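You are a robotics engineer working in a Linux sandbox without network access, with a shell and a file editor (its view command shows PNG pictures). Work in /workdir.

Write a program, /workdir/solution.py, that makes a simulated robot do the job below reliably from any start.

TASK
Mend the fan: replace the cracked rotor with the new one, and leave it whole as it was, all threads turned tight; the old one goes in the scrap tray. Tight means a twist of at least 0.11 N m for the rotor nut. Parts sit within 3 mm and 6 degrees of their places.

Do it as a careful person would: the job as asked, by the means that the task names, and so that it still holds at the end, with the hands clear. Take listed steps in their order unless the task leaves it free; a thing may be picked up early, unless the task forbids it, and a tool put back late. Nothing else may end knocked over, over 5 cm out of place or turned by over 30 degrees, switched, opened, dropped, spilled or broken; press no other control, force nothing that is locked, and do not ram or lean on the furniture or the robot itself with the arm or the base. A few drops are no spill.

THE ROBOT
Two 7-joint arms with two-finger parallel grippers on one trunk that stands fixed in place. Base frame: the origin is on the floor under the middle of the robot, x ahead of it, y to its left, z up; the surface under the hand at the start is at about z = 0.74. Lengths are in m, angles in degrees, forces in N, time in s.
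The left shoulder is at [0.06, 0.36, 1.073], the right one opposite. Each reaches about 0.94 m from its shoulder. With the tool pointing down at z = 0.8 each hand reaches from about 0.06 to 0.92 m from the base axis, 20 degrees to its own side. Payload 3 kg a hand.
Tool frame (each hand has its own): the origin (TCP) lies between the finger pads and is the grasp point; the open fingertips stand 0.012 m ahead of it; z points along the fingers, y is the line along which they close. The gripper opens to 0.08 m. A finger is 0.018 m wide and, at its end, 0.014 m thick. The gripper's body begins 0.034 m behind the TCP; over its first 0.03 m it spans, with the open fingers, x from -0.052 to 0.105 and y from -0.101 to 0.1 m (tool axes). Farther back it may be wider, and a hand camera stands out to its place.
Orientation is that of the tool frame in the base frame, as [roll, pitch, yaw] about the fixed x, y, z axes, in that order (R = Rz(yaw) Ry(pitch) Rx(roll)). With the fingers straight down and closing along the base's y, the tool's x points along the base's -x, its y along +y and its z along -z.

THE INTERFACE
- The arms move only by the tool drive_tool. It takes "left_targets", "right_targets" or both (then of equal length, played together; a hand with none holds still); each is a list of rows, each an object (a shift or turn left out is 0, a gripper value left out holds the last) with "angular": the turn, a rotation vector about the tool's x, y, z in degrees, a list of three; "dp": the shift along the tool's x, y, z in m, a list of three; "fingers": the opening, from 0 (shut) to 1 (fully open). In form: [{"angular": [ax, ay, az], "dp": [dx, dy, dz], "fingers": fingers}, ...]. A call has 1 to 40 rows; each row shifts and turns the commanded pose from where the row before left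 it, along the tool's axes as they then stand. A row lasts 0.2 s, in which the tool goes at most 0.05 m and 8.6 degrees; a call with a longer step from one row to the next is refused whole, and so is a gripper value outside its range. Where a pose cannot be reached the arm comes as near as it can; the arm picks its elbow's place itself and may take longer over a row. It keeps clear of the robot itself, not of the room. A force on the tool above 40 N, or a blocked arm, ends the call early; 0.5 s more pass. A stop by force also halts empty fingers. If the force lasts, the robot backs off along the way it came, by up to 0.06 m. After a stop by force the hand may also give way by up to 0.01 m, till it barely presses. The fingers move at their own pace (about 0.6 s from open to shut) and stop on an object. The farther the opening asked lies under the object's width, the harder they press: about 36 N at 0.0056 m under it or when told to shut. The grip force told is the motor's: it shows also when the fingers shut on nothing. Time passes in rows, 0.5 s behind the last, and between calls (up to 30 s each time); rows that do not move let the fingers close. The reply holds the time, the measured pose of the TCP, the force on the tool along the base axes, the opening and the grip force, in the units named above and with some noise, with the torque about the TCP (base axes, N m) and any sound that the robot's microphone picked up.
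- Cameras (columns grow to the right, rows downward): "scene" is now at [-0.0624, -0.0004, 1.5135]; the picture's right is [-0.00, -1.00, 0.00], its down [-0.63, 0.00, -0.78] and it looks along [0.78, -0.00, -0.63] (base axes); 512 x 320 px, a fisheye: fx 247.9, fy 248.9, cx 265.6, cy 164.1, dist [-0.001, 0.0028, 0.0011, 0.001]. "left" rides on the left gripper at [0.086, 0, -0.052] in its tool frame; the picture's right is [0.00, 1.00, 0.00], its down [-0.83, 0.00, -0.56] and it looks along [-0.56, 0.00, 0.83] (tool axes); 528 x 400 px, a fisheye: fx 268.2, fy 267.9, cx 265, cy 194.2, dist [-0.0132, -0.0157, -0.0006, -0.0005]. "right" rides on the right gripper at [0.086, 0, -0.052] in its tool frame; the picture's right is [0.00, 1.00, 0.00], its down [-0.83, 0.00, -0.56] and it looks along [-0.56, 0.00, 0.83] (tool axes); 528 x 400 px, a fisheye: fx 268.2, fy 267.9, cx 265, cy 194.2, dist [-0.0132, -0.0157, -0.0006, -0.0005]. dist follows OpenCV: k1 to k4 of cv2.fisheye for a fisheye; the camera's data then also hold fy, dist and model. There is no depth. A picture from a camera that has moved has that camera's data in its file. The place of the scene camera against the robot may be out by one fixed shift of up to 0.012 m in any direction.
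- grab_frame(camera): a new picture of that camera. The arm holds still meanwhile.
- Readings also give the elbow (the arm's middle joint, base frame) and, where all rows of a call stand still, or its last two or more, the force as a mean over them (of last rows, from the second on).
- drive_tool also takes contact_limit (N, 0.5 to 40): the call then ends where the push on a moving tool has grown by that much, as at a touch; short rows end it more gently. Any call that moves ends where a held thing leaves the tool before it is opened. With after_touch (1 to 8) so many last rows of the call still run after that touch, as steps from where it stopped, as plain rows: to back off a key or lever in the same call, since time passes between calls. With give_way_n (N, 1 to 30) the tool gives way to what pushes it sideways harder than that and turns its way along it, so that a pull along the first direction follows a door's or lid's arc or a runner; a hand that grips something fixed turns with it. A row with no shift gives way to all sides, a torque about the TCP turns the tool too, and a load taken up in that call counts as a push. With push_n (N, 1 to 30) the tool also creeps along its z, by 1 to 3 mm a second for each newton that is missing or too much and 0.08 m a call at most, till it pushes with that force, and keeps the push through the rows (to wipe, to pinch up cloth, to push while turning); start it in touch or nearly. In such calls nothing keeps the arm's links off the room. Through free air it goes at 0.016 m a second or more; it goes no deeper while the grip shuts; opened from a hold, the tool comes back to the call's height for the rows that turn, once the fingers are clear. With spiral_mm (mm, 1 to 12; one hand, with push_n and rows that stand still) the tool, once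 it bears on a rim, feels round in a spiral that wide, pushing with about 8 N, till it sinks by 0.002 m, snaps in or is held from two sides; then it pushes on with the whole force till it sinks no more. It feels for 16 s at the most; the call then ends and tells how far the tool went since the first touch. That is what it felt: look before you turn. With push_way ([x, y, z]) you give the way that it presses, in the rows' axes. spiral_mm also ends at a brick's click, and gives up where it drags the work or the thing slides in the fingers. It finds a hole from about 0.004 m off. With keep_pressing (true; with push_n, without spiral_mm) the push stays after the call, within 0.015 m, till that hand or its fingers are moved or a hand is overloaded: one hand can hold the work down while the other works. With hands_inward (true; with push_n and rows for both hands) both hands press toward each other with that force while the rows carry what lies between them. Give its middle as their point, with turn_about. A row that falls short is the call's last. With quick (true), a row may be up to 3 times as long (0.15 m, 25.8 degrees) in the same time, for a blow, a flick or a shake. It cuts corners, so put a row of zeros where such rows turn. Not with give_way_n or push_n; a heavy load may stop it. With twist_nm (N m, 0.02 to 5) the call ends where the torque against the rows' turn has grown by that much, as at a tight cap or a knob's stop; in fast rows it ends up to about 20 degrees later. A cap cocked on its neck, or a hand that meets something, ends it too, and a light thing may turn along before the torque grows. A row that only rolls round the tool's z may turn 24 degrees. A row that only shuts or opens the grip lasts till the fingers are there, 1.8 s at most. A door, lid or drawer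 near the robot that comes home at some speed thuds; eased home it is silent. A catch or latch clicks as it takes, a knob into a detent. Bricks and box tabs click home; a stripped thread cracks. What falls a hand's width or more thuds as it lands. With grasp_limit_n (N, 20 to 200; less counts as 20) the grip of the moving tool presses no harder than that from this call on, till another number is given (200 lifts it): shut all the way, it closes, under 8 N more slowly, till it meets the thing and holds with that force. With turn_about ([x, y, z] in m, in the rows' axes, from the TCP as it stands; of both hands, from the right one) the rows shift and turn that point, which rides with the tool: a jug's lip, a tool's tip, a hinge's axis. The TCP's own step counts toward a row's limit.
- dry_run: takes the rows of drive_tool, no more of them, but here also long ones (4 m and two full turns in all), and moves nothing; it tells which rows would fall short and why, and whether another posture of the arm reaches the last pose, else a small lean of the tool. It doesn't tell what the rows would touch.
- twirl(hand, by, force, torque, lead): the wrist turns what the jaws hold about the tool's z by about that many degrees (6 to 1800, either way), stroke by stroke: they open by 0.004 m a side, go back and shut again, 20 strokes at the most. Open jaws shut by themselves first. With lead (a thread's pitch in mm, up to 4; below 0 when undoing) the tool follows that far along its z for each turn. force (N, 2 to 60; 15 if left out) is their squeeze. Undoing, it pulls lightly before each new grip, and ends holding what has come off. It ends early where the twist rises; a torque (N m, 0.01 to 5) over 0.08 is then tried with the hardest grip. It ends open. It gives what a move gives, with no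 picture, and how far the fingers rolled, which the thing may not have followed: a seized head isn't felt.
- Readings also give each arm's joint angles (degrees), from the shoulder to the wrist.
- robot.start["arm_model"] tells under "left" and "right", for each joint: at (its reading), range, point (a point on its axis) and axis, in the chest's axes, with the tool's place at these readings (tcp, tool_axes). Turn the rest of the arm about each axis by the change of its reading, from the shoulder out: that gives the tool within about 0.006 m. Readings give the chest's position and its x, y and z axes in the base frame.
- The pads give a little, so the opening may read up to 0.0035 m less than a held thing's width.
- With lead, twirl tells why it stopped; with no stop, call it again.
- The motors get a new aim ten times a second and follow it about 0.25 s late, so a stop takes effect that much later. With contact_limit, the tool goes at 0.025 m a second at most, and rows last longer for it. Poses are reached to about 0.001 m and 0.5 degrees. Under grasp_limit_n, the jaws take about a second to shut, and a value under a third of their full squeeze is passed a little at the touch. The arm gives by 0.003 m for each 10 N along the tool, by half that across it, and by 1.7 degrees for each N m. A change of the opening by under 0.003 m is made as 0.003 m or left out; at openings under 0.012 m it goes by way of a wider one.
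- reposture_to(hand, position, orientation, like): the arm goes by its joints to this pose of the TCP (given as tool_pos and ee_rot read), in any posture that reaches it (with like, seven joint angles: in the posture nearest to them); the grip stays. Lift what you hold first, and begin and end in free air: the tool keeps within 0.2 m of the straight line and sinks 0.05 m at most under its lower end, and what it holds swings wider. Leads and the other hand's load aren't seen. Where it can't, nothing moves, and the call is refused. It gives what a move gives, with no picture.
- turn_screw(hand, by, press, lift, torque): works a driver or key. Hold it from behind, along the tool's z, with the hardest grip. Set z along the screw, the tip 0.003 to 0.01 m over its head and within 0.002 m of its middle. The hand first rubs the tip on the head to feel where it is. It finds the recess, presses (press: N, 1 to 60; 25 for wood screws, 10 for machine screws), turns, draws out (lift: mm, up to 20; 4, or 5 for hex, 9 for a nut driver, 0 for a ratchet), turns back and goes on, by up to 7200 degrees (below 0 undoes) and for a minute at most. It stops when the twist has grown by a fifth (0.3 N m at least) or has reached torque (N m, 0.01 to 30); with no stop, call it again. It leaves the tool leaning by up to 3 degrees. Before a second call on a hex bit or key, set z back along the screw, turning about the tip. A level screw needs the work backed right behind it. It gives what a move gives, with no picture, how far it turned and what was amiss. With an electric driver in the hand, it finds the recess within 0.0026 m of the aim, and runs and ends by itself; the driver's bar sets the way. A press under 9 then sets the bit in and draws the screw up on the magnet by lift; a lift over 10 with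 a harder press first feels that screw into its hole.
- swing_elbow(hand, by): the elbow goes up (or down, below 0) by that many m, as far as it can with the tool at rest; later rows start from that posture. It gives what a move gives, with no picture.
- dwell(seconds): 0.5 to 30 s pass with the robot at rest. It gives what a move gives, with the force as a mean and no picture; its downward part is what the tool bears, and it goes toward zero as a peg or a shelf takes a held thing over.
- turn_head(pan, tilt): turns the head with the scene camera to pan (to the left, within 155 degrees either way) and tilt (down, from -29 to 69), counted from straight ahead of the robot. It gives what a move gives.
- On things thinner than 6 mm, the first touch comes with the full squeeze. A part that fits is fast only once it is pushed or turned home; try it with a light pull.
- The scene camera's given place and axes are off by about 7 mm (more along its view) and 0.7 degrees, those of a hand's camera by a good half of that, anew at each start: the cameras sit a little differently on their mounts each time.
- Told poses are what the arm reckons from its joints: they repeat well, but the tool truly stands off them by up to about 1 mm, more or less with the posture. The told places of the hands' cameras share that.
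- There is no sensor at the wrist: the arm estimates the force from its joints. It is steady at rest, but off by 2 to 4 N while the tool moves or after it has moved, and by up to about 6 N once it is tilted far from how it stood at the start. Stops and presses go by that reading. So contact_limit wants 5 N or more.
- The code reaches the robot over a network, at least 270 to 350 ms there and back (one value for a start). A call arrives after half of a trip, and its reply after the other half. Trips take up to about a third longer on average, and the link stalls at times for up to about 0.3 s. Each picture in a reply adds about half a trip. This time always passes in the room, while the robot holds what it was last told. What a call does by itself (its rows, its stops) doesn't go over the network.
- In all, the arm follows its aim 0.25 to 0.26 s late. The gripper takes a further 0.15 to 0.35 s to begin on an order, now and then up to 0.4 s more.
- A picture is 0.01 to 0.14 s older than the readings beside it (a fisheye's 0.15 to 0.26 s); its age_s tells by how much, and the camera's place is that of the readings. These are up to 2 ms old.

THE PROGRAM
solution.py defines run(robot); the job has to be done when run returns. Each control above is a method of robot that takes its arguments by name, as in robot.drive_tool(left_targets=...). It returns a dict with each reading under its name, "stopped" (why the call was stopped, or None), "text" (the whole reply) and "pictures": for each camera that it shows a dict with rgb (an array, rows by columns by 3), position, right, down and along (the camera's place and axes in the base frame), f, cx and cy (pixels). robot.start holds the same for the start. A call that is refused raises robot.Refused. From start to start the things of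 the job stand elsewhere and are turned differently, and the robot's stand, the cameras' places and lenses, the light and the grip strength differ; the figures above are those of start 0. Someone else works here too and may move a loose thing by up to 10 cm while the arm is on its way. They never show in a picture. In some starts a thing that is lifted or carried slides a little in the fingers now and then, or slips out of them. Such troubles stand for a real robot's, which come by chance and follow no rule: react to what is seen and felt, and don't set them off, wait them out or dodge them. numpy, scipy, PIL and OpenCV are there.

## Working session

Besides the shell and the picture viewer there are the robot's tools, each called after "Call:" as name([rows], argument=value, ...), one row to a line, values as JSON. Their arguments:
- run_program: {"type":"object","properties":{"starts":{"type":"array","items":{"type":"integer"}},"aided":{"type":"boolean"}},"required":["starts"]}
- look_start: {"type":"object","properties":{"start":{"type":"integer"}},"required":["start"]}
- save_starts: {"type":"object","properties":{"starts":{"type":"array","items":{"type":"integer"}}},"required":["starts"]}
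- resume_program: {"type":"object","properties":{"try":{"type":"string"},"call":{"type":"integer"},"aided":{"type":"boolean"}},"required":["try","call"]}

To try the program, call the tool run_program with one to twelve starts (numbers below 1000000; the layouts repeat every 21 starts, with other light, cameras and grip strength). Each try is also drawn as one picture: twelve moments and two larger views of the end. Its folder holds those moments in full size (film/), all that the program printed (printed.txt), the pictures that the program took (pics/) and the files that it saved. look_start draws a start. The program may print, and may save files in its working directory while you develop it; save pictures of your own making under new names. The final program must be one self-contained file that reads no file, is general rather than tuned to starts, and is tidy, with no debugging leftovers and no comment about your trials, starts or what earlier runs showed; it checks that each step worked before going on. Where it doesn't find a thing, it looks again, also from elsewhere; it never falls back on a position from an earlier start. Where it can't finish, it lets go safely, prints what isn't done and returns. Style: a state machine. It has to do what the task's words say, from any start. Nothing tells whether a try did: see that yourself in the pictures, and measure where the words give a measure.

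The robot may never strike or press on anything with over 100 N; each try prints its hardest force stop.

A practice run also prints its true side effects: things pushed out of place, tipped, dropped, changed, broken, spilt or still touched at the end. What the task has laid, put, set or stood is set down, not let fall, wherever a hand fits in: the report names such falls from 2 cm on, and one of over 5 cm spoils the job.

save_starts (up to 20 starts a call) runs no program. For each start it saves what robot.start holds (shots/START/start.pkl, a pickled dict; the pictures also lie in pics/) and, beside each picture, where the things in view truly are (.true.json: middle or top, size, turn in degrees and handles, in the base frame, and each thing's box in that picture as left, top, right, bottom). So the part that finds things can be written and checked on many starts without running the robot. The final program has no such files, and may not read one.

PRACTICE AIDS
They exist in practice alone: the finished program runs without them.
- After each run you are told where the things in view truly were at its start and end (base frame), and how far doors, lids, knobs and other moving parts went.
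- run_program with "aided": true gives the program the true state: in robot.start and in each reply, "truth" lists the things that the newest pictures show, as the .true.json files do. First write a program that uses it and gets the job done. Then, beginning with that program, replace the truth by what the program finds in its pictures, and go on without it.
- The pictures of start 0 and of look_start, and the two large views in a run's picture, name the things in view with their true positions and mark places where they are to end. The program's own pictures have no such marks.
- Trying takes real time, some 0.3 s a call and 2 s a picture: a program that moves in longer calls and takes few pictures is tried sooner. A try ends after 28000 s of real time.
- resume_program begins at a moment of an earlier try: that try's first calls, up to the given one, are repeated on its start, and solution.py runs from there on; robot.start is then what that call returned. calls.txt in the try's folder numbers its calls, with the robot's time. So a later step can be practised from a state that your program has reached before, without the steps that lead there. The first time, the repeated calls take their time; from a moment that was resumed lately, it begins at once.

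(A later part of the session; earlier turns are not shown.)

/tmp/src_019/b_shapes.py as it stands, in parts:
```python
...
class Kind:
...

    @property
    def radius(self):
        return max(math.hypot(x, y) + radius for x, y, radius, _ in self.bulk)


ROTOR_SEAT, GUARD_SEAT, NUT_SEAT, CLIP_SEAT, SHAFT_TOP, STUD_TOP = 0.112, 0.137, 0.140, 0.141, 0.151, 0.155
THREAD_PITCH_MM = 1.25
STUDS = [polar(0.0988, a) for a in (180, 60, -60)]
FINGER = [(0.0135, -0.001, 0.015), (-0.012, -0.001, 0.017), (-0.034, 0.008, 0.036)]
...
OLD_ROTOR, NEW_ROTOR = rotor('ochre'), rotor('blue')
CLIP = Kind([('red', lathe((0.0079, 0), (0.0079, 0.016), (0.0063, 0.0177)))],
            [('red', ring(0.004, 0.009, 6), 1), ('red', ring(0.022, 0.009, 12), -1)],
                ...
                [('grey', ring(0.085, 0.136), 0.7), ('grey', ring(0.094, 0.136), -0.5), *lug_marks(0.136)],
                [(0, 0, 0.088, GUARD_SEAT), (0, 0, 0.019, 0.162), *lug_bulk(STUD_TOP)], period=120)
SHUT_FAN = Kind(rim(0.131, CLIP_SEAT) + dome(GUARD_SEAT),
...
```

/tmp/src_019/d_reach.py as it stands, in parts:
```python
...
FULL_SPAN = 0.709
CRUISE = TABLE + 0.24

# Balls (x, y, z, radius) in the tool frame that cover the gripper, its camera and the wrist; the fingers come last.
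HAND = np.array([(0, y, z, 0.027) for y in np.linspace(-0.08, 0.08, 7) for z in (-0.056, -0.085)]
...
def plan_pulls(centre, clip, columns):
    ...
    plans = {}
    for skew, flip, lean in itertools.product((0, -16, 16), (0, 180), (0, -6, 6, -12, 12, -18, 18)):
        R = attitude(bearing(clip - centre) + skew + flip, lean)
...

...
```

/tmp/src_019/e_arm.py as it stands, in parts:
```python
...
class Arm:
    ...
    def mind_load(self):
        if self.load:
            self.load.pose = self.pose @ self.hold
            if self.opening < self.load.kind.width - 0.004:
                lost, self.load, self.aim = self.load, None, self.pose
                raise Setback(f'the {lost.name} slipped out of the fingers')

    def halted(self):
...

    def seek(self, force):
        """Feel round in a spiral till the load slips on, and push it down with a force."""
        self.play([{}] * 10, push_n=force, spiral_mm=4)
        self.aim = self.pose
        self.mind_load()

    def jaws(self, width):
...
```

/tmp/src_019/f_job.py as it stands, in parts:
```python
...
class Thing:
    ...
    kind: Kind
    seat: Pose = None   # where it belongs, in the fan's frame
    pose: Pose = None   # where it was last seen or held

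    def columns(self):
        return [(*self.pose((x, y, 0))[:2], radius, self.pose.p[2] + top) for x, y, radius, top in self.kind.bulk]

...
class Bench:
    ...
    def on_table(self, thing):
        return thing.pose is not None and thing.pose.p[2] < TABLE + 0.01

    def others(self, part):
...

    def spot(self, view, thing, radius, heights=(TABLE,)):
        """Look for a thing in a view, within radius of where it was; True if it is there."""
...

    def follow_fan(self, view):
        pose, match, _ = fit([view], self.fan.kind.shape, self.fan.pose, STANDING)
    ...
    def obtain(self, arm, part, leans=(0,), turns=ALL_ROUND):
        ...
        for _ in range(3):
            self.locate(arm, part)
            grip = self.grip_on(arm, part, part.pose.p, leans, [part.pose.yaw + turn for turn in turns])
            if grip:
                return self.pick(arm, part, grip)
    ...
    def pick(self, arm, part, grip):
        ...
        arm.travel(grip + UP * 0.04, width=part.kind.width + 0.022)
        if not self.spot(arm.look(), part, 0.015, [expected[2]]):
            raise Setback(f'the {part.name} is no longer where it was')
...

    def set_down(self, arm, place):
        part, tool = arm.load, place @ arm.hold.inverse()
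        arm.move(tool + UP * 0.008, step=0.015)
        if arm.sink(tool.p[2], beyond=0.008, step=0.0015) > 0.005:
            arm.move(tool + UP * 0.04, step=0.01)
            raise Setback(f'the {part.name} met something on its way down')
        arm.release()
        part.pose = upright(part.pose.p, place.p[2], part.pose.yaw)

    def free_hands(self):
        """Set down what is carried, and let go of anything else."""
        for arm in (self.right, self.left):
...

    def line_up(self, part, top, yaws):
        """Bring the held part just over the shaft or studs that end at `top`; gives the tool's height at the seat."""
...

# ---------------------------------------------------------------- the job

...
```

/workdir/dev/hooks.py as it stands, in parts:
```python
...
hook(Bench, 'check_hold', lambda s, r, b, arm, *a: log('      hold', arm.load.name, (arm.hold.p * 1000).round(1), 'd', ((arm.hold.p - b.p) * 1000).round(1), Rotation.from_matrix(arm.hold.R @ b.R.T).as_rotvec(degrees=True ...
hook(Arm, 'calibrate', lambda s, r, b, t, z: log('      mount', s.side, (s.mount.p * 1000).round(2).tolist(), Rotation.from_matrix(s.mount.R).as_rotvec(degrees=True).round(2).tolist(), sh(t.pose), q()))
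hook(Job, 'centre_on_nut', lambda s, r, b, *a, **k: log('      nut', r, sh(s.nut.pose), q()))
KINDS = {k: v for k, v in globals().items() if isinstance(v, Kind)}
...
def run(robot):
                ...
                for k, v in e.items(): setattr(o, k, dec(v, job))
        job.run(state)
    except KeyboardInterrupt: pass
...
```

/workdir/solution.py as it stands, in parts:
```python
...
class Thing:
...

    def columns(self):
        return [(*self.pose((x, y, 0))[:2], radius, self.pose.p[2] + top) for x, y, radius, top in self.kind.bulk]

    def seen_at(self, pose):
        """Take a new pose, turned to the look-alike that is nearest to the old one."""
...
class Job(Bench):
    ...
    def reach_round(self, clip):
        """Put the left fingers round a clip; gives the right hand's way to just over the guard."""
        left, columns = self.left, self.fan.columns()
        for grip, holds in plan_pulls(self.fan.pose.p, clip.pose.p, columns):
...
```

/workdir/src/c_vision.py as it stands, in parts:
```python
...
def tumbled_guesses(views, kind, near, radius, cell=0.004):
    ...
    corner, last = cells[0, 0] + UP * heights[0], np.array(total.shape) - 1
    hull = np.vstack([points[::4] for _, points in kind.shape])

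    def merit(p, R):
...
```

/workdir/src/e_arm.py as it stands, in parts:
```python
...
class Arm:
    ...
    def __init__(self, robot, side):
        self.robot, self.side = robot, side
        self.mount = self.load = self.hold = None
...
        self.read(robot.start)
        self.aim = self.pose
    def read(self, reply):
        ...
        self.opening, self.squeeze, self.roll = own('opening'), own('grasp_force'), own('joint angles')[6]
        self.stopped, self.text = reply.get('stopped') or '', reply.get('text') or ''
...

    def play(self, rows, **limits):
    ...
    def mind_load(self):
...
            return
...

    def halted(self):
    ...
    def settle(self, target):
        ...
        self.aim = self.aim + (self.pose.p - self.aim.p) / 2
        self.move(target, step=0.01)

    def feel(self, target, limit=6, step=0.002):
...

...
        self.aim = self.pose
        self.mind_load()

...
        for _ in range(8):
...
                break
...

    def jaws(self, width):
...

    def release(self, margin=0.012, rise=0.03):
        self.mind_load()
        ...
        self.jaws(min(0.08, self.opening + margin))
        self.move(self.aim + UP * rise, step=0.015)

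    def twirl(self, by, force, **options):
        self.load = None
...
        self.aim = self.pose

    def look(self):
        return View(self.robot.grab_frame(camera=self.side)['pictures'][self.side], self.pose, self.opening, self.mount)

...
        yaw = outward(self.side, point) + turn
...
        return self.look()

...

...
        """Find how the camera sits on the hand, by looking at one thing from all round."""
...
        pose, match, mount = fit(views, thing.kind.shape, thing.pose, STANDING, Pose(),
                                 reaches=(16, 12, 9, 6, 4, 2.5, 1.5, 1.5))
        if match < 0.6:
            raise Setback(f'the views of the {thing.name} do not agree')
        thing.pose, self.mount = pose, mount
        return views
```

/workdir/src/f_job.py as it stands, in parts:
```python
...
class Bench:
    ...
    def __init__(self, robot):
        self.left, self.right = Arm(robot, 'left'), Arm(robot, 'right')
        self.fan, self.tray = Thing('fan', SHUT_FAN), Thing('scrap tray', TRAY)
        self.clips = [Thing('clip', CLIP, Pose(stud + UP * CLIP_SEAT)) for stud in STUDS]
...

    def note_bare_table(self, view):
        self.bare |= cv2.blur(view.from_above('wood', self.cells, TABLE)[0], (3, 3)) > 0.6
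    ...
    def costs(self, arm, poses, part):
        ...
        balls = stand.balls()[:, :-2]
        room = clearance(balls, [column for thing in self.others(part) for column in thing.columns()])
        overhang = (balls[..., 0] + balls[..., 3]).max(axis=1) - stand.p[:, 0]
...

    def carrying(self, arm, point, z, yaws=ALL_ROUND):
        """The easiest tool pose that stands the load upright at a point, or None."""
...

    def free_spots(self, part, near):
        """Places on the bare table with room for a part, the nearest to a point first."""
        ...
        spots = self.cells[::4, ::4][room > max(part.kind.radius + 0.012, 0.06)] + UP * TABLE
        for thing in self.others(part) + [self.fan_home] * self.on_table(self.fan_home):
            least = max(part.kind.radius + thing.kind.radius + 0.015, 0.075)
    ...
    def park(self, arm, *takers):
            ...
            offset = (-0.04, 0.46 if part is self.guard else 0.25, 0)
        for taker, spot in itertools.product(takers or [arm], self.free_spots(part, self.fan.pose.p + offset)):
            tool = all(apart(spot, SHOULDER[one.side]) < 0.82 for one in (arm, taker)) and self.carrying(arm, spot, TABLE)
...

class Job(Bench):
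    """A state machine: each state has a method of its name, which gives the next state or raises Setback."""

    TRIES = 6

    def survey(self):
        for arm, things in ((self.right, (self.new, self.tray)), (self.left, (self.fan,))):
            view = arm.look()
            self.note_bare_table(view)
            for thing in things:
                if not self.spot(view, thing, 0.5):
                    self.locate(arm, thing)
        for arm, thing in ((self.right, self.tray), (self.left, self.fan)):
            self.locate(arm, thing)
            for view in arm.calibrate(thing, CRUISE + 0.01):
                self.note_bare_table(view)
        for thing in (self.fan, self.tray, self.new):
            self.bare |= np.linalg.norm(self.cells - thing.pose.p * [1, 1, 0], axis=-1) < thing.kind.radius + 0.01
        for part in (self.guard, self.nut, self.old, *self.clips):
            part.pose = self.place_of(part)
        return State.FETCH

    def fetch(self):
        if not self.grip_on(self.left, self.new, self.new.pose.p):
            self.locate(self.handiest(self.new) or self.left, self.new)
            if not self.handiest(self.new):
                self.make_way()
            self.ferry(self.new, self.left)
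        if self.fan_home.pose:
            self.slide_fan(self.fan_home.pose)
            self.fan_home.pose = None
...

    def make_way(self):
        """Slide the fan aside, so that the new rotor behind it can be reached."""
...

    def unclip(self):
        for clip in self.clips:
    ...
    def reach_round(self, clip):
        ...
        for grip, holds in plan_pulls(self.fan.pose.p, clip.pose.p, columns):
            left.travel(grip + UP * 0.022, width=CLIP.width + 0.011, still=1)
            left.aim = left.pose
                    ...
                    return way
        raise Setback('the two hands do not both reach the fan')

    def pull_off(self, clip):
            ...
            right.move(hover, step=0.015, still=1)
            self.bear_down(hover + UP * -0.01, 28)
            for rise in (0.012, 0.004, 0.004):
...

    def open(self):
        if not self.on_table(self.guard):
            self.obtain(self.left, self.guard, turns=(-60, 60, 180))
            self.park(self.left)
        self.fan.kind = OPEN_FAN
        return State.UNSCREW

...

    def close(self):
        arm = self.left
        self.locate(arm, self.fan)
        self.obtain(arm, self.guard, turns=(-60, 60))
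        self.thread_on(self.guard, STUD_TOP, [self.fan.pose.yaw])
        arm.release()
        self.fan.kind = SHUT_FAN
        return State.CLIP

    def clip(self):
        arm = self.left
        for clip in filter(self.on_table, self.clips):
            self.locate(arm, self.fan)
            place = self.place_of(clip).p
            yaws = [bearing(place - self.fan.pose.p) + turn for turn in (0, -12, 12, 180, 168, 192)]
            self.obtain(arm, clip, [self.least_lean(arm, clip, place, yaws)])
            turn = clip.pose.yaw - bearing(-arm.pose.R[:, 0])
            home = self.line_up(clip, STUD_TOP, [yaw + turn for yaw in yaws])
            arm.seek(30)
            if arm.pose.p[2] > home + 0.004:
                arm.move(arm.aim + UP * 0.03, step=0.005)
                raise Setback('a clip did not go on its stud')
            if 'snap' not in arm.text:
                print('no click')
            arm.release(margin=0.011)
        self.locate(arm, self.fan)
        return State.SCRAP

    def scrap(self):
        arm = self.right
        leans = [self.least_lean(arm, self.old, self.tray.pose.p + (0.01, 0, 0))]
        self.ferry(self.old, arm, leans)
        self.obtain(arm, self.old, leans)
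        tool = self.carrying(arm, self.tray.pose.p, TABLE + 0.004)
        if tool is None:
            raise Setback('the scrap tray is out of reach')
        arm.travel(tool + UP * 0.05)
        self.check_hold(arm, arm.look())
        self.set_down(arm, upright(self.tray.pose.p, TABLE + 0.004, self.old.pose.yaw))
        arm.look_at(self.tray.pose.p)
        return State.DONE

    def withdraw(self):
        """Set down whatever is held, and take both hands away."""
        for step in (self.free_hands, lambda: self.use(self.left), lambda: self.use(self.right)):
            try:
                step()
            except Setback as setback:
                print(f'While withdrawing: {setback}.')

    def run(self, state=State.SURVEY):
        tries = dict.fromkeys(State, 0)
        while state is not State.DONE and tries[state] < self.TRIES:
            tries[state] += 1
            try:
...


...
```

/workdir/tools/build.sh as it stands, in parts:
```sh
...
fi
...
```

```bash
cd /workdir; python3 - <<'E'
s=open('src/e_arm.py').read()
def rep(a,b):
    global s
    assert s.count(a)==1,a
    s=s.replace(a,b)
rep("""        self.mount = self.load = self.hold = None
""","""        self.mount = self.load = self.hold = None
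        self.snapped = False
""")
rep("""reply.get('text') or ''
        return reply
""","""reply.get('text') or ''
        self.snapped |= 'snap' in self.text
""")
rep("""        if self.load:
            self.load.pose = self.pose @ self.hold
            if self.opening < self.load.kind.width - 0.004:
                lost, self.load, self.aim = self.load, None, self.pose
                raise Setback(f'the {lost.name} slipped out of the fingers')
""","""        part = self.load
        if part is None:
            return
        held = self.opening > part.kind.width - 0.004
        if held or self.stopped:
            part.pose = self.pose @ self.hold
        if not held:
            part.astray, self.load, self.aim = True, None, self.pose
            raise Setback(f'the {part.name} slipped out of the fingers')
""")
rep('''    def seek(self, force):
        """Feel round in a spiral till the load slips on, and push it down with a force."""
        self.play([{}] * 10, push_n=force, spiral_mm=4)
        self.aim = self.pose
        self.mind_load()
''','''    def seek(self):
        """Feel round in a spiral till the load slips on."""
        self.play([{}] * 10, push_n=8, spiral_mm=3)
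        self.aim = self.pose
        self.mind_load()

    def bear_down(self, target, force, stride):
        """Touch down at about a pose, and press straight down till the force is reached or something snaps home."""
        idle, self.snapped = self.force, False
        if not self.feel(target + UP * -0.012, limit=7):
            raise Setback(f'the {self.side} hand met nothing to press on')
        for _ in range(8):
            push = self.force - idle
            if push[2] > force - 2 or self.snapped:
                break
            self.move(self.aim + [*push[:2] * 0.0002, max(-stride, (push[2] - force) * 0.0005)], step=0.0015)
''')
i=s.index('    def twirl(')
s=s[:i]+'''    def twirl(self, by, force, **options):
        self.load = None
        self.read(self.robot.twirl(hand=self.side, by=by, force=force, lead=math.copysign(THREAD_PITCH_MM, by), **options))
        self.aim = self.pose

    def look(self):
        return View(self.robot.grab_frame(camera=self.side)['pictures'][self.side], self.pose, self.opening, self.mount)

    def look_at(self, point, z=CRUISE + 0.02, turn=0):
        yaw = outward(self.side, point) + turn
        self.travel(self.within_reach(Pose(point - polar(0.025, yaw), attitude(yaw)).at(z)), width=0.08)
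        return self.look()

    def look_round(self, point, z=CRUISE + 0.01):
        return [self.look_at(point, z + rise, turn * SIGN[self.side])
                for turn, rise in ((75, 0), (-10, 0.05), (-95, -0.01), (-180, 0.02))]

    def calibrate(self, thing):
        """Find how the camera sits on the hand, by looking at one thing from all round."""
        views = self.look_round(thing.pose.p)
        pose, match, mount = fit(views, thing.kind.shape, thing.pose, STANDING, Pose(),
                                 reaches=(16, 12, 9, 6, 4, 2.5, 1.5, 1.5))
        if match < 0.6:
            raise Setback(f'the views of the {thing.name} do not agree')
        thing.pose, self.mount = pose, mount
        return views


'''
open('src/e_arm.py','w').write(s)
E
grep -n -B12 -A22 'mount right' runs/015_start0/log.txt | grep -v -e '  T ' -e grab_frame | cut -c1-190 | head -50
```

```text
586-423 1148.9 R look_at.travel.move [0.576,-0.0701,0.9791] [-179.7,0.5,131.8] [-0.1,-0.7,-0.5] Mz 0.1 o 0.0799 g 0.0 
589-425 1153.3 R look_at.travel.move [0.5724,-0.1037,1.0289] [-179.5,-0.1,-143.3] [-0.3,1.5,-1.2] Mz -0.13 o 0.0799 g 0.1 
592-427 1157.8 R look_at.travel.move [0.6057,-0.11,0.9692] [-179.9,-0.5,-58.4] [-0.9,0.6,-0.4] Mz 0.1 o 0.0799 g 0.1 
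595-429 1162.3 R look_at.travel.move [0.6155,-0.0769,0.9988] [179.5,-0.1,26.7] [-0.5,-0.8,-0.6] Mz 0.07 o 0.0799 g 0.0 
598:      mount right [-0.72, -0.11, 1.0] [0.06, -0.01, 0.01] [ 0.5927 -0.0906  0.74  ] yaw 30.7 tilt 0.0 q 0.77
599-431 1169.7 R look_at.travel.move [0.7795,-0.2539,1.0008] [-179.8,0.0,-171.9] [-0.5,1.0,-3.3] Mz 0.01 o 0.0799 g 0.1 
602-      spot scrap tray True [ 0.8045 -0.2511  0.74  ] yaw -0.2 tilt 0.0 q 0.91
603-433 1173.5 R look_at.travel.move [0.5703,-0.1007,0.999] [-179.4,0.0,-153.4] [1.0,0.0,-1.5] Mz 0.05 o 0.0799 g 0.1 
606-      spot cracked rotor True [ 0.5925 -0.0908  0.74  ] yaw 30.7 tilt 0.0 q 0.96
607-435 1177.2 R pick.travel.move [0.5932,-0.0907,0.8079] [-179.3,0.0,-164.2] [-0.7,-1.2,-1.3] Mz 0.2 o 0.059 g 0.1 
610-      spot cracked rotor True [ 0.5932 -0.09    0.74  ] yaw 30.7 tilt 0.0 q 0.89
611-437 1179.2 R scrap.pick.move [0.5935,-0.0896,0.7895] [179.7,0.1,-164.2] [-0.2,-1.3,-0.9] Mz 0.1 o 0.059 g 0.2 
612-438 1181.1 R pick.sink.feel [0.5934,-0.0897,0.7693] [179.7,0.1,-164.2] [-1.6,-0.8,0.7] Mz 0.25 o 0.059 g 0.0 
613-439 1182.4 R pick.settle.move [0.5934,-0.0896,0.7694] [179.7,0.2,-164.2] [-1.9,-0.8,0.5] Mz 0.25 o 0.059 g 0.1 
614-440 1183.7 R pick.settle.move [0.5934,-0.0905,0.7694] [-179.8,0.0,-164.6] [-1.2,-0.4,0.3] Mz 0.17 o 0.059 g 0.0 
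615-441 1185.0 R pick.settle.move [0.5934,-0.09,0.7683] [179.8,0.1,-164.2] [-0.7,-1.0,0.0] Mz 0.04 o 0.059 g 0.1 
616-442 1186.4 R pick.grasp.jaws [0.5932,-0.0898,0.7683] [179.8,0.1,-164.2] [-0.7,-1.6,-0.1] Mz 0.02 o 0.0364 g 36.3 
617-443 1188.1 R scrap.pick.move [0.5929,-0.0899,0.7883] [179.8,0.1,-164.2] [1.0,-0.5,-1.5] Mz -0.06 o 0.0364 g 36.7 
618-444 1192.6 R scrap.travel.move [0.8046,-0.2509,0.822] [179.8,-0.1,-164.6] [-0.3,0.5,-0.7] Mz 0.01 o 0.0364 g 36.1 
```

```bash
cd /workdir; python3 - <<'E'
s=open('src/f_job.py').read()
i=s.index('# ---------------------------------------------------------------- the job')
open('src/g_job.py','w').write(s[i:]+'\n')
s=s[:i]
def rep(a,b):
    global s
    assert s.count(a)==1,a
    s=s.replace(a,b)
def between(a,b,new):
    global s
    i=s.index(a); j=s.index(b,i) if b else len(s)
    s=s[:i]+new+s[j:]
rep("""    seat: Pose = None   # where it belongs, in the fan's frame
    pose: Pose = None   # where it was last seen or held
""","""    seat: Pose = None      # where it belongs, in the fan's frame
    pose: Pose = None      # where it was last seen or held
    astray: bool = False   # it may have fallen, and lie any way up
    fast: bool = False     # it has snapped home
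""")
rep("""        return thing.pose is not None and thing.pose.p[2] < TABLE + 0.01
""","""        return thing.pose is not None and thing.pose.p[2] < TABLE + 0.05
""")
between('    def spot(','    def follow_fan','''    def claim(self, thing, poses):
        """Give a thing the first of the poses that is not a twin's; True if there is one."""
        twins = [other for other in self.things if other.kind is thing.kind and other is not thing and not other.astray]
        for pose in poses:
            if all(apart(pose.p, twin.pose.p) > 0.014 for twin in twins):
                thing.seen_at(pose)
                return True
        return False

    def spot(self, view, thing, radius, z=None):
        """Look in a view for a thing standing within radius of where it was; True if it is there."""
        expected = thing.pose or Pose(view.tool.p)
        return self.claim(thing, find(view, thing.kind, upright(expected.p, z or expected.p[2], expected.yaw), radius))

    def locate(self, arm, thing):
        """Look for a thing where it was, and then from other places over the table."""
        self.use(arm)
        lookouts = (arm.look_at(np.array([x, y, 0]), CRUISE + 0.08) for x, y in LOOKOUTS[arm.side])
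        while True:
            if thing.pose:
                view = arm.look_at(thing.pose.p)
                self.note_bare_table(view)
                if self.spot(view, thing, 0.02) or self.spot(view, thing, 0.2, TABLE):
                    return view
            if not any(self.spot(view, thing, 0.45, TABLE) for view in lookouts):
                thing.astray = thing.seat is not None and thing.pose is not None
                raise Setback(f'the {thing.name} is not to be seen')

    def calibrate(self, arm, thing):
        if arm.mount is None:
            self.locate(arm, thing)
            for view in arm.calibrate(thing):
                self.note_bare_table(view)

''')
rep("""        if arm:
            self.locate(arm, part)
""","""        if arm:
            self.calibrate(arm, part)
            self.locate(arm, part)
""")
rep("self.spot(arm.look(), part, 0.015, [expected[2]])","self.spot(arm.look(), part, 0.015)")
between('    def set_down(','    def free_hands','''    def set_down(self, arm, place):
        part, tool = arm.load, place @ arm.hold.inverse()
        arm.feel(tool + UP * 0.008, step=0.004)
        if arm.sink(tool.p[2], beyond=0.012, step=0.0015) > 0.006:
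            arm.move(tool + UP * 0.05, step=0.01)
            self.bare &= np.linalg.norm((self.cells - place.p)[..., :2], axis=-1) > 0.03
            raise Setback(f'the {part.name} met something on its way down')
        arm.release()
        part.pose = upright(part.pose.p, place.p[2], part.pose.yaw)

''')
between('    def line_up(',None,'''    def put_fan_back(self):
        home, now = self.fan_home.pose, self.fan.pose
        if home and self.fan.kind is SHUT_FAN and (apart(home.p, now.p) > 0.02 or abs(wrap(home.yaw - now.yaw)) > 12):
            self.slide_fan(home)

    def thread_on(self, part, top, yaws, short=0.0):
        """Lower the held part over the shaft or studs that end at `top`, to `short` above its seat."""
        arm, place = self.left, self.place_of(part)
        rise = top - part.seat.p[2]
        tool = self.carrying(arm, place.p, place.p[2], yaws)
        if tool is None:
            raise Setback(f'the place for the {part.name} is out of reach')
        place = upright(place.p, place.p[2], (tool @ arm.hold).yaw)
        arm.travel(tool + UP * (rise + 0.03))
        self.check_hold(arm, arm.look())
        tool = place @ arm.hold.inverse()
        arm.settle(tool + UP * (rise + 0.003))
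        home = tool.p[2] + short
        if arm.sink(home, beyond=0.012) > 0.0035:
            arm.seek()
        if not home - 0.007 < arm.pose.p[2] < home + 0.0035:
            arm.move(tool + UP * (rise + 0.03), step=0.005)
            raise Setback(f'the {part.name} did not come to its seat')


''')
open('src/f_bench.py','w').write(s)
E
rm src/f_job.py; sed -i 's/\[a-f\]_/[a-z]_/' tools/build.sh
for s in 4 5 7 8 11 12 13 15; do awk '/STATE UNSCREW/{p=1} /STATE REMOVE/{p=0} p&&/fan True/{printf "%s ", $(NF-4)} END{print ""}' runs/019_start$s/log.txt; done; grep -h -e 'thread_on.sink' runs/019_start1[35]/log.txt | cut -c1-150
```

```text
0.6 0.5 0.4 0.2 0.2 0.3 
0.6 0.3 0.5 0.4 0.3 



-1.3 -1.2 -1.3 -1.1 -0.9 
-1.0 -1.1 -1.2 -0.8 -0.8 
155 521.4 L thread_on.sink.feel [0.7608,0.2496,0.8812] [179.8,-0.7,-136.1] [-1.1,0.8,2.2] Mz -0.07 o 0.0361 g 37.6 TOUCH
171 548.5 L thread_on.sink.feel [0.761,0.2495,0.9034] [179.8,-1.3,165.0] [1.5,1.6,1.4] Mz -0.09 o 0.029 g 36.7 TOUCH
230 807.5 L thread_on.sink.feel [0.7631,0.2491,0.9263] [179.9,0.0,116.2] [-0.2,-0.4,3.1] Mz 0.01 o 0.0407 g 36.9 TOUCH
152 521.5 L thread_on.sink.feel [0.7613,0.2007,0.8811] [-179.3,0.2,-151.4] [1.5,-1.2,2.4] Mz 0.1 o 0.0374 g 29.6 TOUCH
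168 549.4 L thread_on.sink.feel [0.7609,0.1997,0.9052] [-179.6,-0.1,163.9] [1.1,-0.4,1.7] Mz 0.26 o 0.0292 g 29.8 TOUCH
169 550.4 L thread_on.sink.move [0.761,0.1991,0.906] [-179.7,-0.1,163.9] [0.5,1.2,2.6] Mz 0.26 o 0.0292 g 29.7 
170 552.0 L thread_on.sink.feel [0.7609,0.199,0.9061] [-179.6,-0.1,163.9] [1.1,-0.1,2.0] Mz 0.14 o 0.0292 g 30.0 TOUCH
205 777.5 L thread_on.sink.feel [0.7607,0.2013,0.9258] [-179.9,0.2,121.5] [0.3,-0.2,0.9] Mz 0.17 o 0.0407 g 29.6 TOUCH
```

```bash
cd /workdir; python3 - <<'E'
def edit(f):
    global s,fn
    fn=f; s=open(f).read()
def save(): open(fn,'w').write(s)
def rep(a,b):
    global s
    assert s.count(a)==1,a
    s=s.replace(a,b)
def between(a,b,new):
    global s
    i=s.index(a); j=s.index(b,i) if b else len(s)
    s=s[:i]+new+s[j:]
open('tools/ed.py','w').write('''def edit(f):
    global s,fn
    fn='/workdir/'+f; s=open(fn).read()
def save(): open(fn,'w').write(s)
def rep(a,b):
    global s
    assert s.count(a)==1,(s.count(a),a)
    s=s.replace(a,b); save()
def between(a,b,new):
    global s
    i=s.index(a); j=s.index(b,i) if b else len(s)
    s=s[:i]+new+s[j:]; save()
''')
edit('src/e_arm.py')
rep("        self.move(target, step=0.01)\n","        self.feel(target, limit=10, step=0.005)\n")
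save()
edit('src/d_reach.py')
rep("(0, -6, 6, -12, 12, -18, 18)","(0, -5, 5, -10, 10, -14, 14, -18, 18)")
save()
edit('src/g_job.py')
between('    def survey(','    def make_way','''    def survey(self):
        for arm, things in ((self.right, (self.tray, self.new)), (self.left, (self.fan,))):
            view = arm.look()
            self.note_bare_table(view)
            for thing in things:
                if not self.spot(view, thing, 0.5, TABLE):
                    self.locate(arm, thing)
        self.calibrate(self.left, self.fan)
        self.fan_home.pose = self.fan.pose
        for thing in (self.fan, self.tray, self.new):
            self.bare |= np.linalg.norm(self.cells - thing.pose.p * [1, 1, 0], axis=-1) < thing.kind.radius + 0.01
        for part in (self.guard, self.nut, self.old, *self.clips):
            part.pose = self.place_of(part)
        self.clips.sort(key=lambda clip: -apart(clip.pose.p, SHOULDER['left']))
        return State.FETCH

    def fetch(self):
        self.locate(self.handiest(self.new) or self.left, self.new)
        if not self.handiest(self.new):
            self.make_way(self.new)
        self.ferry(self.new, self.left)
        self.put_fan_back()
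        return State.UNCLIP

''')
between('    def make_way','    def unclip','''    def make_way(self, part):
        """Slide the fan aside, so that a part behind it can be reached."""
        here, place = self.fan.pose, None
        for spot in self.free_spots(self.fan, here.p)[:250]:
            self.fan.pose = here + (spot - here.p) * 0.8
            if self.grip_on(self.left, part, part.pose.p, LEANS) and apart(spot, SHOULDER['left']) < 0.76:
                place = Pose(spot, here.R)
                break
        self.fan.pose = here
        if place is None:
            raise Setback(f'the {part.name} is out of reach')
        self.slide_fan(place)

''')
rep("left.travel(grip + UP * 0.022, width=CLIP.width + 0.011, still=1)","left.travel(grip + UP * 0.045, width=CLIP.width + 0.011, still=1)")
rep("""        raise Setback('the two hands do not both reach the fan')
""","""        centre = self.fan.pose.p
        self.slide_fan(Pose(self.free_spots(self.fan, centre + 0.035 * unit(WITHIN_BOTH - centre))[0], self.fan.pose.R))
        raise Setback('the fan had to be moved for both hands to reach it')
""")
rep("self.bear_down(hover + UP * -0.01, 28)","right.bear_down(hover + UP * -0.01, 28, stride=0.008)")
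between('    def bear_down(','    def open(','')
between('    def close(','    def withdraw(','''    def close(self):
        arm = self.left
        if self.on_table(self.guard):
            self.locate(arm, self.fan)
            self.obtain(arm, self.guard, turns=(-60, 60))
            self.thread_on(self.guard, STUD_TOP, [self.fan.pose.yaw])
            arm.release()
        self.locate(arm, self.guard)
        if self.on_table(self.guard):
            raise Setback('the guard is not on the fan')
        self.fan.kind = SHUT_FAN
        return State.CLIP

    def clip(self):
        arm = self.left
        for clip in self.clips:
            if clip.fast:
                continue
            self.locate(arm, self.fan)
            place = self.place_of(clip).p
            yaws = [bearing(place - self.fan.pose.p) + turn for turn in (0, -12, 12, 180, 168, 192)]
            leans = [self.least_lean(arm, clip, place, yaws)]
            arm.snapped = False
            if self.on_table(clip):
                self.obtain(arm, clip, leans)
                turn = clip.pose.yaw - bearing(-arm.pose.R[:, 0])
                self.thread_on(clip, STUD_TOP, [yaw + turn for yaw in yaws], short=0.001)
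                arm.release(margin=0.011)
            clip.fast = arm.snapped or self.press_home(place, self.grip_on(arm, clip, place, leans, yaws).R)
            if not clip.fast:
                self.pull_off(clip)
                raise Setback('a clip did not snap home')
        self.locate(arm, self.fan)
        self.put_fan_back()
        return State.SCRAP

    def press_home(self, place, R):
        """Press on a clip with the shut fingertips; True if it snapped."""
        arm = self.left
        edge = (np.clip(-0.05 * R[2, 0], -0.007, 0.007), 0, 0.012)
        touch = Pose(place + UP * CLIP_HEIGHT - R @ edge, R)
        arm.travel(touch + UP * 0.01, width=0, still=5)
        arm.bear_down(touch, 34, stride=0.004)
        arm.move(touch + UP * 0.012, step=0.004)
        return arm.snapped

    def scrap(self):
        arm, old, tray = self.right, self.old, self.tray
        self.ferry(old, arm)
        self.calibrate(arm, old)
        self.locate(arm, tray)
        self.obtain(arm, old, [self.least_lean(arm, old, tray.pose.p + (0.005, 0, 0))])
        tool = self.carrying(arm, tray.pose.p, TRAY_FLOOR)
        if tool is None:
            raise Setback('the scrap tray is out of reach')
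        arm.travel(tool + UP * 0.04)
        self.check_hold(arm, arm.look())
        self.set_down(arm, upright(tray.pose.p, TRAY_FLOOR, old.pose.yaw))
        if not self.spot(self.locate(arm, tray), old, 0.02) or apart(old.pose.p, tray.pose.p) > 0.02:
            raise Setback('the cracked rotor does not lie in the tray')
        return State.DONE

''')
between('    def withdraw(','def run(robot)','''    def withdraw(self):
        """Set down whatever is held, and take both hands away."""
        for step in (self.free_hands, self.put_fan_back, lambda: self.use(self.left), lambda: self.use(self.right)):
            try:
                step()
            except self.setbacks as setback:
                print(f'While withdrawing: {setback}.')

    def run(self, state=State.SURVEY):
        tries = dict.fromkeys(State, 0)
        while state is not State.DONE and tries[state] < self.TRIES:
            tries[state] += 1
            try:
                self.free_hands()
                self.recover()
                state = getattr(self, state.name.lower())()
            except self.setbacks as setback:
                print(f'While trying to {state.value}: {setback}.')
        self.withdraw()
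        steps = list(State)
        undone = [step.value for step in steps[steps.index(state):-1]]
        print('Not done: ' + '; '.join(undone) + '.' if undone else 'The fan is mended and the cracked rotor is in the tray.')


''')
rep("class Job(Bench):","class Job(Rescue):")
rep("TRIES = 6","TRIES = 8")
save()
edit('src/f_bench.py')
rep("""        self.left, self.right = Arm(robot, 'left'), Arm(robot, 'right')
""","""        self.setbacks = Setback, robot.Refused
        self.left, self.right = Arm(robot, 'left'), Arm(robot, 'right')
""")
rep("[self.fan_home] * self.on_table(self.fan_home)","[self.fan_home] * (part is not self.fan)")
save()
edit('src/b_shapes.py')
rep("THREAD_PITCH_MM = 1.25\n","CLIP_HEIGHT, TRAY_FLOOR = 0.0177, TABLE + 0.004\nTHREAD_PITCH_MM = 1.25\n")
rep("(0.0063, 0.0177)","(0.0063, CLIP_HEIGHT)")
rep("""    @property
    def radius(self):""","""    @property
    def hull(self):
        return np.vstack([points for _, points in self.shape])

    @property
    def radius(self):""")
save()
edit('src/d_reach.py')
rep("CRUISE = TABLE + 0.24\n","CRUISE = TABLE + 0.24\nWITHIN_BOTH = np.array([0.6, 0.12, TABLE])\n")
save()
E
echo ok
```

```text
ok
```

```bash
cd /workdir; mv src/g_job.py src/h_job.py; cat > src/g_rescue.py <<'E'
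# ---------------------------------------------------------------- fallen parts

class Rescue(Bench):
    """The ways to get back a part that has slipped out of the fingers."""

    def recover(self):
        for part in self.things:
            for _ in range(4):
                if part.astray:
                    self.search(part)
                    part.astray = not self.stands_properly(part)
                if part.astray:
                    self.stand_up(part)
            if part.astray:
                raise Setback(f'the {part.name} does not stand upright')

    def nearer_arm(self, point):
        arms = [arm for arm in (self.left, self.right) if arm.mount]
        return self.use(min(arms, key=lambda arm: apart(point, SHOULDER[arm.side])))

    def search(self, part):
        """Look from all round at where a part fell, then at other places, and at last at the part from close by."""
        places = [np.array([x, y, 0]) for x, y in LOOKOUTS['left'] + LOOKOUTS['right']]
        for place in sorted([part.pose.p, *places], key=lambda place: apart(place, part.pose.p)):
            views = self.nearer_arm(place).look_round(place, CRUISE + 0.04)
            if self.claim(part, find_tumbled(views, part.kind, place, 0.25)):
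                views = self.close_views(self.nearer_arm(part.pose.p), part)
                if self.claim(part, find_tumbled(views, part.kind, part.pose.p, 0.025)):
                    return
        raise Setback(f'the {part.name} is lost')

    def close_views(self, arm, part):
        views = []
        top = part.pose(part.kind.hull)[:, 2].max()
        for quarter in (75, -15, -105, -180):
            yaw = outward(arm.side, part.pose.p) + quarter * SIGN[arm.side]
            poses = [Pose(part.pose.p - polar(0.015, yaw + turn), attitude(yaw + turn)).at(top + rise)
                     for rise in np.arange(0.025 + part.kind.radius / 3, 0.25, 0.025) for turn in (0, -25, 25)]
            free = np.isfinite(self.costs(arm, poses, part)) & (self.finger_room(poses, 0.08, part) > 0.008)
            if free.any():
                arm.travel(poses[free.argmax()], width=0.08)
            views.append(arm.look() if free.any() else arm.look_at(part.pose.p, turn=quarter * SIGN[arm.side] / 2))
        return views

    def finger_room(self, poses, opening, part):
        fingers = [(0, side * (opening / 2 + y), z) for side in (-1, 1) for y, z in ((0.007, 0.003), (0.013, -0.016))]
        balls = np.array([np.column_stack([pose(fingers), np.full(4, 0.009)]) for pose in poses])
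        return clearance(balls, self.obstacles(part))

    def stands_properly(self, part):
        """Whether a part stands upright on the table, in the tray or on its seat."""
        pose, seat = part.pose, self.place_of(part)
        if apart(pose.p, seat.p) < 0.003:
            z, play = seat.p[2], 0.01 if part is self.nut else 0.003
        else:
            z, play = TRAY_FLOOR if apart(pose.p, self.tray.pose.p) < 0.08 else TABLE, 0.003
        if pose.tilt > (25 if part.kind.small else 4) or abs(pose.p[2] - z) > play:
            return False
        part.pose = upright(pose.p, z, pose.yaw)
        return True

    def tumbled_grips(self, part):
        """Grips across the axis of a part that lies anyhow, each with its angle to the usual grip."""
        kind, pose = part.kind, part.pose
        frame = spin(bearing(pose.R[:, 2])) @ rotation([0, pose.tilt, 0])
        floor = max(TABLE, pose(kind.hull)[:, 2].min())
        for yaw, lean in itertools.product(ALL_ROUND, range(-180, 180, 6)):
            R = frame @ attitude(yaw, lean)
            depth = tip_depth(attitude(yaw, lean))
            if R[2, 2] > -0.6:
                continue
            if kind.small:
                grip = Pose(pose(UP * 0.009), R)
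                if abs(R[2, 1]) < 0.1:
                    yield grip.at(floor + 0.002 + tip_depth(R)), abs(lean)
            elif not 40 < abs(lean) < 150:
                yield Pose(pose(UP * (kind.grip - 0.012 + depth if abs(lean) < 90 else 0.004 - depth)), R), abs(lean)

    def stand_up(self, part):
        """Pick a part up as it lies, and set it on the table as nearly upright as the hand allows."""
        grips, skews = zip(*self.tumbled_grips(part))
        opening = part.kind.width + 0.012
        room = self.finger_room(grips, opening, part)
        arm = self.nearer_arm(part.pose.p)
        costs = 0.3 * self.costs(arm, grips, part) + skews + np.where(room > -0.003, -3000 * np.minimum(room, 0.004), np.inf)
        if not np.isfinite(costs.min()):
            raise Setback(f'the fingers cannot get at the {part.name}')
        grip = grips[costs.argmin()]
        arm.travel(grip + 0.035 * unit(UP - grip.R[2, 1] * grip.R[:, 1]), width=opening)
        arm.feel(grip)
        self.grasp(arm, part)
        arm.take(part)
        if arm.feel(arm.aim + UP * 0.05, limit=9, step=0.004):
            arm.release()
            raise Setback(f'the {part.name} is caught')
        arm.move(arm.within_reach(arm.aim.at(CRUISE + 0.03)), still=2)
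        self.check_hold(arm, arm.look())
        self.park(arm, self.right if part is self.old else self.left, arm)


E
python3 - <<'E'
exec(open('/workdir/tools/ed.py').read())
edit('src/b_shapes.py')
rep("""        return max(math.hypot(x, y) + radius for x, y, radius, _ in self.bulk)
""","""        return max(math.hypot(x, y) + radius for x, y, radius, _ in self.bulk)

    @property
    def small(self):
        return self.radius < 0.02
""")
rep("""                [(0, 0, 0.088, GUARD_SEAT), (0, 0, 0.019, 0.162), *lug_bulk(STUD_TOP)], period=120)""",
"""                [(0, 0, 0.088, 0.09), (0, 0, 0.005, SHAFT_TOP), *lug_bulk(STUD_TOP),
                 *[(x, y, 0.004, top) for x, y, top in ring(0.085, GUARD_SEAT)]], period=120)""")
edit('src/c_vision.py')
rep("    hull = np.vstack([points[::4] for _, points in kind.shape])\n","    hull = kind.hull[::4]\n")
edit('src/f_bench.py')
rep("""    def note_bare_table(""","""    def obstacles(self, part):
        return [column for thing in self.things if thing is not part and thing.pose for column in thing.columns()]

    def note_bare_table(""")
rep("[column for thing in self.others(part) for column in thing.columns()])","self.obstacles(part))")
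between('    def carrying(','    def free_spots','''    def propped(self, arm, tilt):
        """The tool pose that has the load touch down at the origin, tilted so that the hand leans less."""
        tool = arm.hold.inverse()
        turn = Pose(R=rotation(-math.copysign(tilt, tool.R[2, 0]) * tool.R[:, 1]))
        return turn @ tool + UP * -turn(arm.load.kind.hull)[:, 2].min()

    def carrying(self, arm, point, z, yaws=ALL_ROUND, tilt=0):
        """The easiest tool pose that stands the load at a point, or None."""
        tool = self.propped(arm, tilt)
        return self.easiest(arm, [upright(point, z, yaw) @ tool for yaw in yaws], arm.load)

''')
between('        for taker, spot in itertools.product','    def free_hands','''        spots = self.free_spots(part, self.fan.pose.p + offset)
        for tilt, taker, reach in itertools.product(range(0, 181, 10), takers or [arm], (0.74, 0.82)):
            handy = [spot for spot in spots if max(apart(spot, SHOULDER[one.side]) for one in (arm, taker)) < reach]
            for spot in handy[:150]:
                tool = self.carrying(arm, spot, TABLE, tilt=tilt)
                if tool and self.grip_on(taker, part, spot + polar(0.01, outward(taker.side, spot))):
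                    return self.set_down(arm, tool, tilt)
        raise Setback(f'there is no room for the {part.name}')

    def set_down(self, arm, tool, tilt=0):
        part, place = arm.load, tool @ self.propped(arm, tilt).inverse()
        arm.travel(tool + UP * 0.035)
        self.check_hold(arm, arm.look())
        tool = place @ self.propped(arm, tilt)
        arm.feel(tool + UP * 0.008, step=0.004)
        if arm.sink(tool.p[2], beyond=0.012, step=0.0015) > 0.007:
            arm.move(tool + UP * 0.05, step=0.01)
            self.bare &= np.linalg.norm((self.cells - place.p)[..., :2], axis=-1) > 0.03
            raise Setback(f'the {part.name} met something on its way down')
        arm.release(away=(0.02 + part.kind.radius) * -tool.R[:, 2] if tilt else UP * 0.03)
        part.pose = upright(part.pose.p, place.p[2], part.pose.yaw)

''')
edit('src/e_arm.py')
rep("def release(self, margin=0.012, rise=0.03):","def release(self, margin=0.012, away=UP * 0.03):")
rep("self.move(self.aim + UP * rise, step=0.015)","self.move(self.aim + away, step=0.015)")
edit('src/h_job.py')
rep("""        arm.travel(tool + UP * 0.04)
        self.check_hold(arm, arm.look())
        self.set_down(arm, upright(tray.pose.p, TRAY_FLOOR, old.pose.yaw))
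""","""        self.set_down(arm, tool)
""")
rep("""    def open(self):
        if not self.on_table(self.guard):
            self.obtain(self.left, self.guard, turns=(-60, 60, 180))
            self.park(self.left)
        self.fan.kind = OPEN_FAN
""","""    def open(self):
        self.fan.kind = OPEN_FAN
        if not self.on_table(self.guard):
            self.obtain(self.left, self.guard, turns=(-60, 60, 180))
            self.park(self.left)
""")
E
grep -n "part.pose = self.place_of\|clip.pose = self.place_of\|self.fan.pose = " src/*.py
```

```text
src/f_bench.py:107:            self.fan.pose = pose
src/f_bench.py:267:        self.fan.pose = place
src/h_job.py:36:            part.pose = self.place_of(part)
src/h_job.py:52:            self.fan.pose = here + (spot - here.p) * 0.8
src/h_job.py:56:        self.fan.pose = here
src/h_job.py:88:        clip.pose = self.place_of(clip)
```

```bash
cd /workdir; python3 - <<'E'
exec(open('/workdir/tools/ed.py').read())
edit('src/f_bench.py')
rep("""    def columns(self):
        return [(*self.pose((x, y, 0))[:2], radius, self.pose.p[2] + top) for x, y, radius, top in self.kind.bulk]

""","")
rep("""    def obstacles(self, part):
        return [column for thing in self.things if thing is not part and thing.pose for column in thing.columns()]
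""",'''    def where(self, thing):
        """A thing's pose; a part that sits on the fan has gone along with it."""
        return self.place_of(thing) if thing.pose and not (thing.astray or self.on_table(thing)) else thing.pose

    def obstacles(self, part):
        others = [thing for thing in self.things if thing is not part and thing.pose]
        return [column for thing in others for column in thing.kind.columns(self.where(thing))]
''')
rep("apart(pose.p, twin.pose.p) > 0.014","apart(pose.p, self.where(twin).p) > 0.014")
rep("""        self.use(arm)
        lookouts""","""        self.use(arm)
        thing.pose = self.where(thing)
        lookouts""")
rep("""        part.pose = upright(part.pose.p, place.p[2], part.pose.yaw)
""","""        part.pose, part.astray = upright(part.pose.p, place.p[2], part.pose.yaw), part.astray or tilt > 0
""")
edit('src/b_shapes.py')
rep("""        return self.radius < 0.02
""","""        return self.radius < 0.02

    def columns(self, pose):
        return [(*pose((x, y, 0))[:2], radius, pose.p[2] + top) for x, y, radius, top in self.bulk]
""")
edit('src/h_job.py')
rep("self.fan.columns()","SHUT_FAN.columns(self.fan.pose)")
edit('dev/hooks.py')
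rep("lambda s, r, b, t, z: log('      mount'","lambda s, r, b, t: log('      mount'")
rep("hook(Job, 'centre_on_nut'","hook(Rescue, 'search', lambda s, r, b, t: log('      search', t.name, sh(t.pose), t.pose.R[:, 2], q()))\nhook(Job, 'centre_on_nut'")
rep("""        job.run(state)""","""            job.clips.sort(key=lambda clip: -apart(job.place_of(clip).p, SHOULDER['left'])); job.fan_home.pose = job.fan.pose
        job.run(state)""")
E
tools/build.sh dev; sed -n 60,110p src/f_bench.py; python3 -m pyflakes solution.py 2>&1 | head
```

```text
1552 solution.py

    def where(self, thing):
        """A thing's pose; a part that sits on the fan has gone along with it."""
        return self.place_of(thing) if thing.pose and not (thing.astray or self.on_table(thing)) else thing.pose

    def obstacles(self, part):
        others = [thing for thing in self.things if thing is not part and thing.pose]
        return [column for thing in others for column in thing.kind.columns(self.where(thing))]

    def note_bare_table(self, view):
        self.bare |= cv2.blur(view.from_above('wood', self.cells, TABLE)[0], (3, 3)) > 0.6

    def claim(self, thing, poses):
        """Give a thing the first of the poses that is not a twin's; True if there is one."""
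        twins = [other for other in self.things if other.kind is thing.kind and other is not thing and not other.astray]
        for pose in poses:
            if all(apart(pose.p, self.where(twin).p) > 0.014 for twin in twins):
                thing.seen_at(pose)
                return True
        return False

    def spot(self, view, thing, radius, z=None):
        """Look in a view for a thing standing within radius of where it was; True if it is there."""
        expected = thing.pose or Pose(view.tool.p)
        return self.claim(thing, find(view, thing.kind, upright(expected.p, z or expected.p[2], expected.yaw), radius))

    def locate(self, arm, thing):
        """Look for a thing where it was, and then from other places over the table."""
        self.use(arm)
        thing.pose = self.where(thing)
        lookouts = (arm.look_at(np.array([x, y, 0]), CRUISE + 0.08) for x, y in LOOKOUTS[arm.side])
        while True:
            if thing.pose:
                view = arm.look_at(thing.pose.p)
                self.note_bare_table(view)
                if self.spot(view, thing, 0.02) or self.spot(view, thing, 0.2, TABLE):
                    return view
            if not any(self.spot(view, thing, 0.45, TABLE) for view in lookouts):
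                thing.astray = thing.seat is not None and thing.pose is not None
                raise Setback(f'the {thing.name} is not to be seen')

    def calibrate(self, arm, thing):
        if arm.mount is None:
            self.locate(arm, thing)
            for view in arm.calibrate(thing):
                self.note_bare_table(view)

    def follow_fan(self, view):
        pose, match, _ = fit([view], self.fan.kind.shape, self.fan.pose, STANDING)
        if match > 0.5:
            self.fan.pose = pose
python3.13: No module named pyflakes
```

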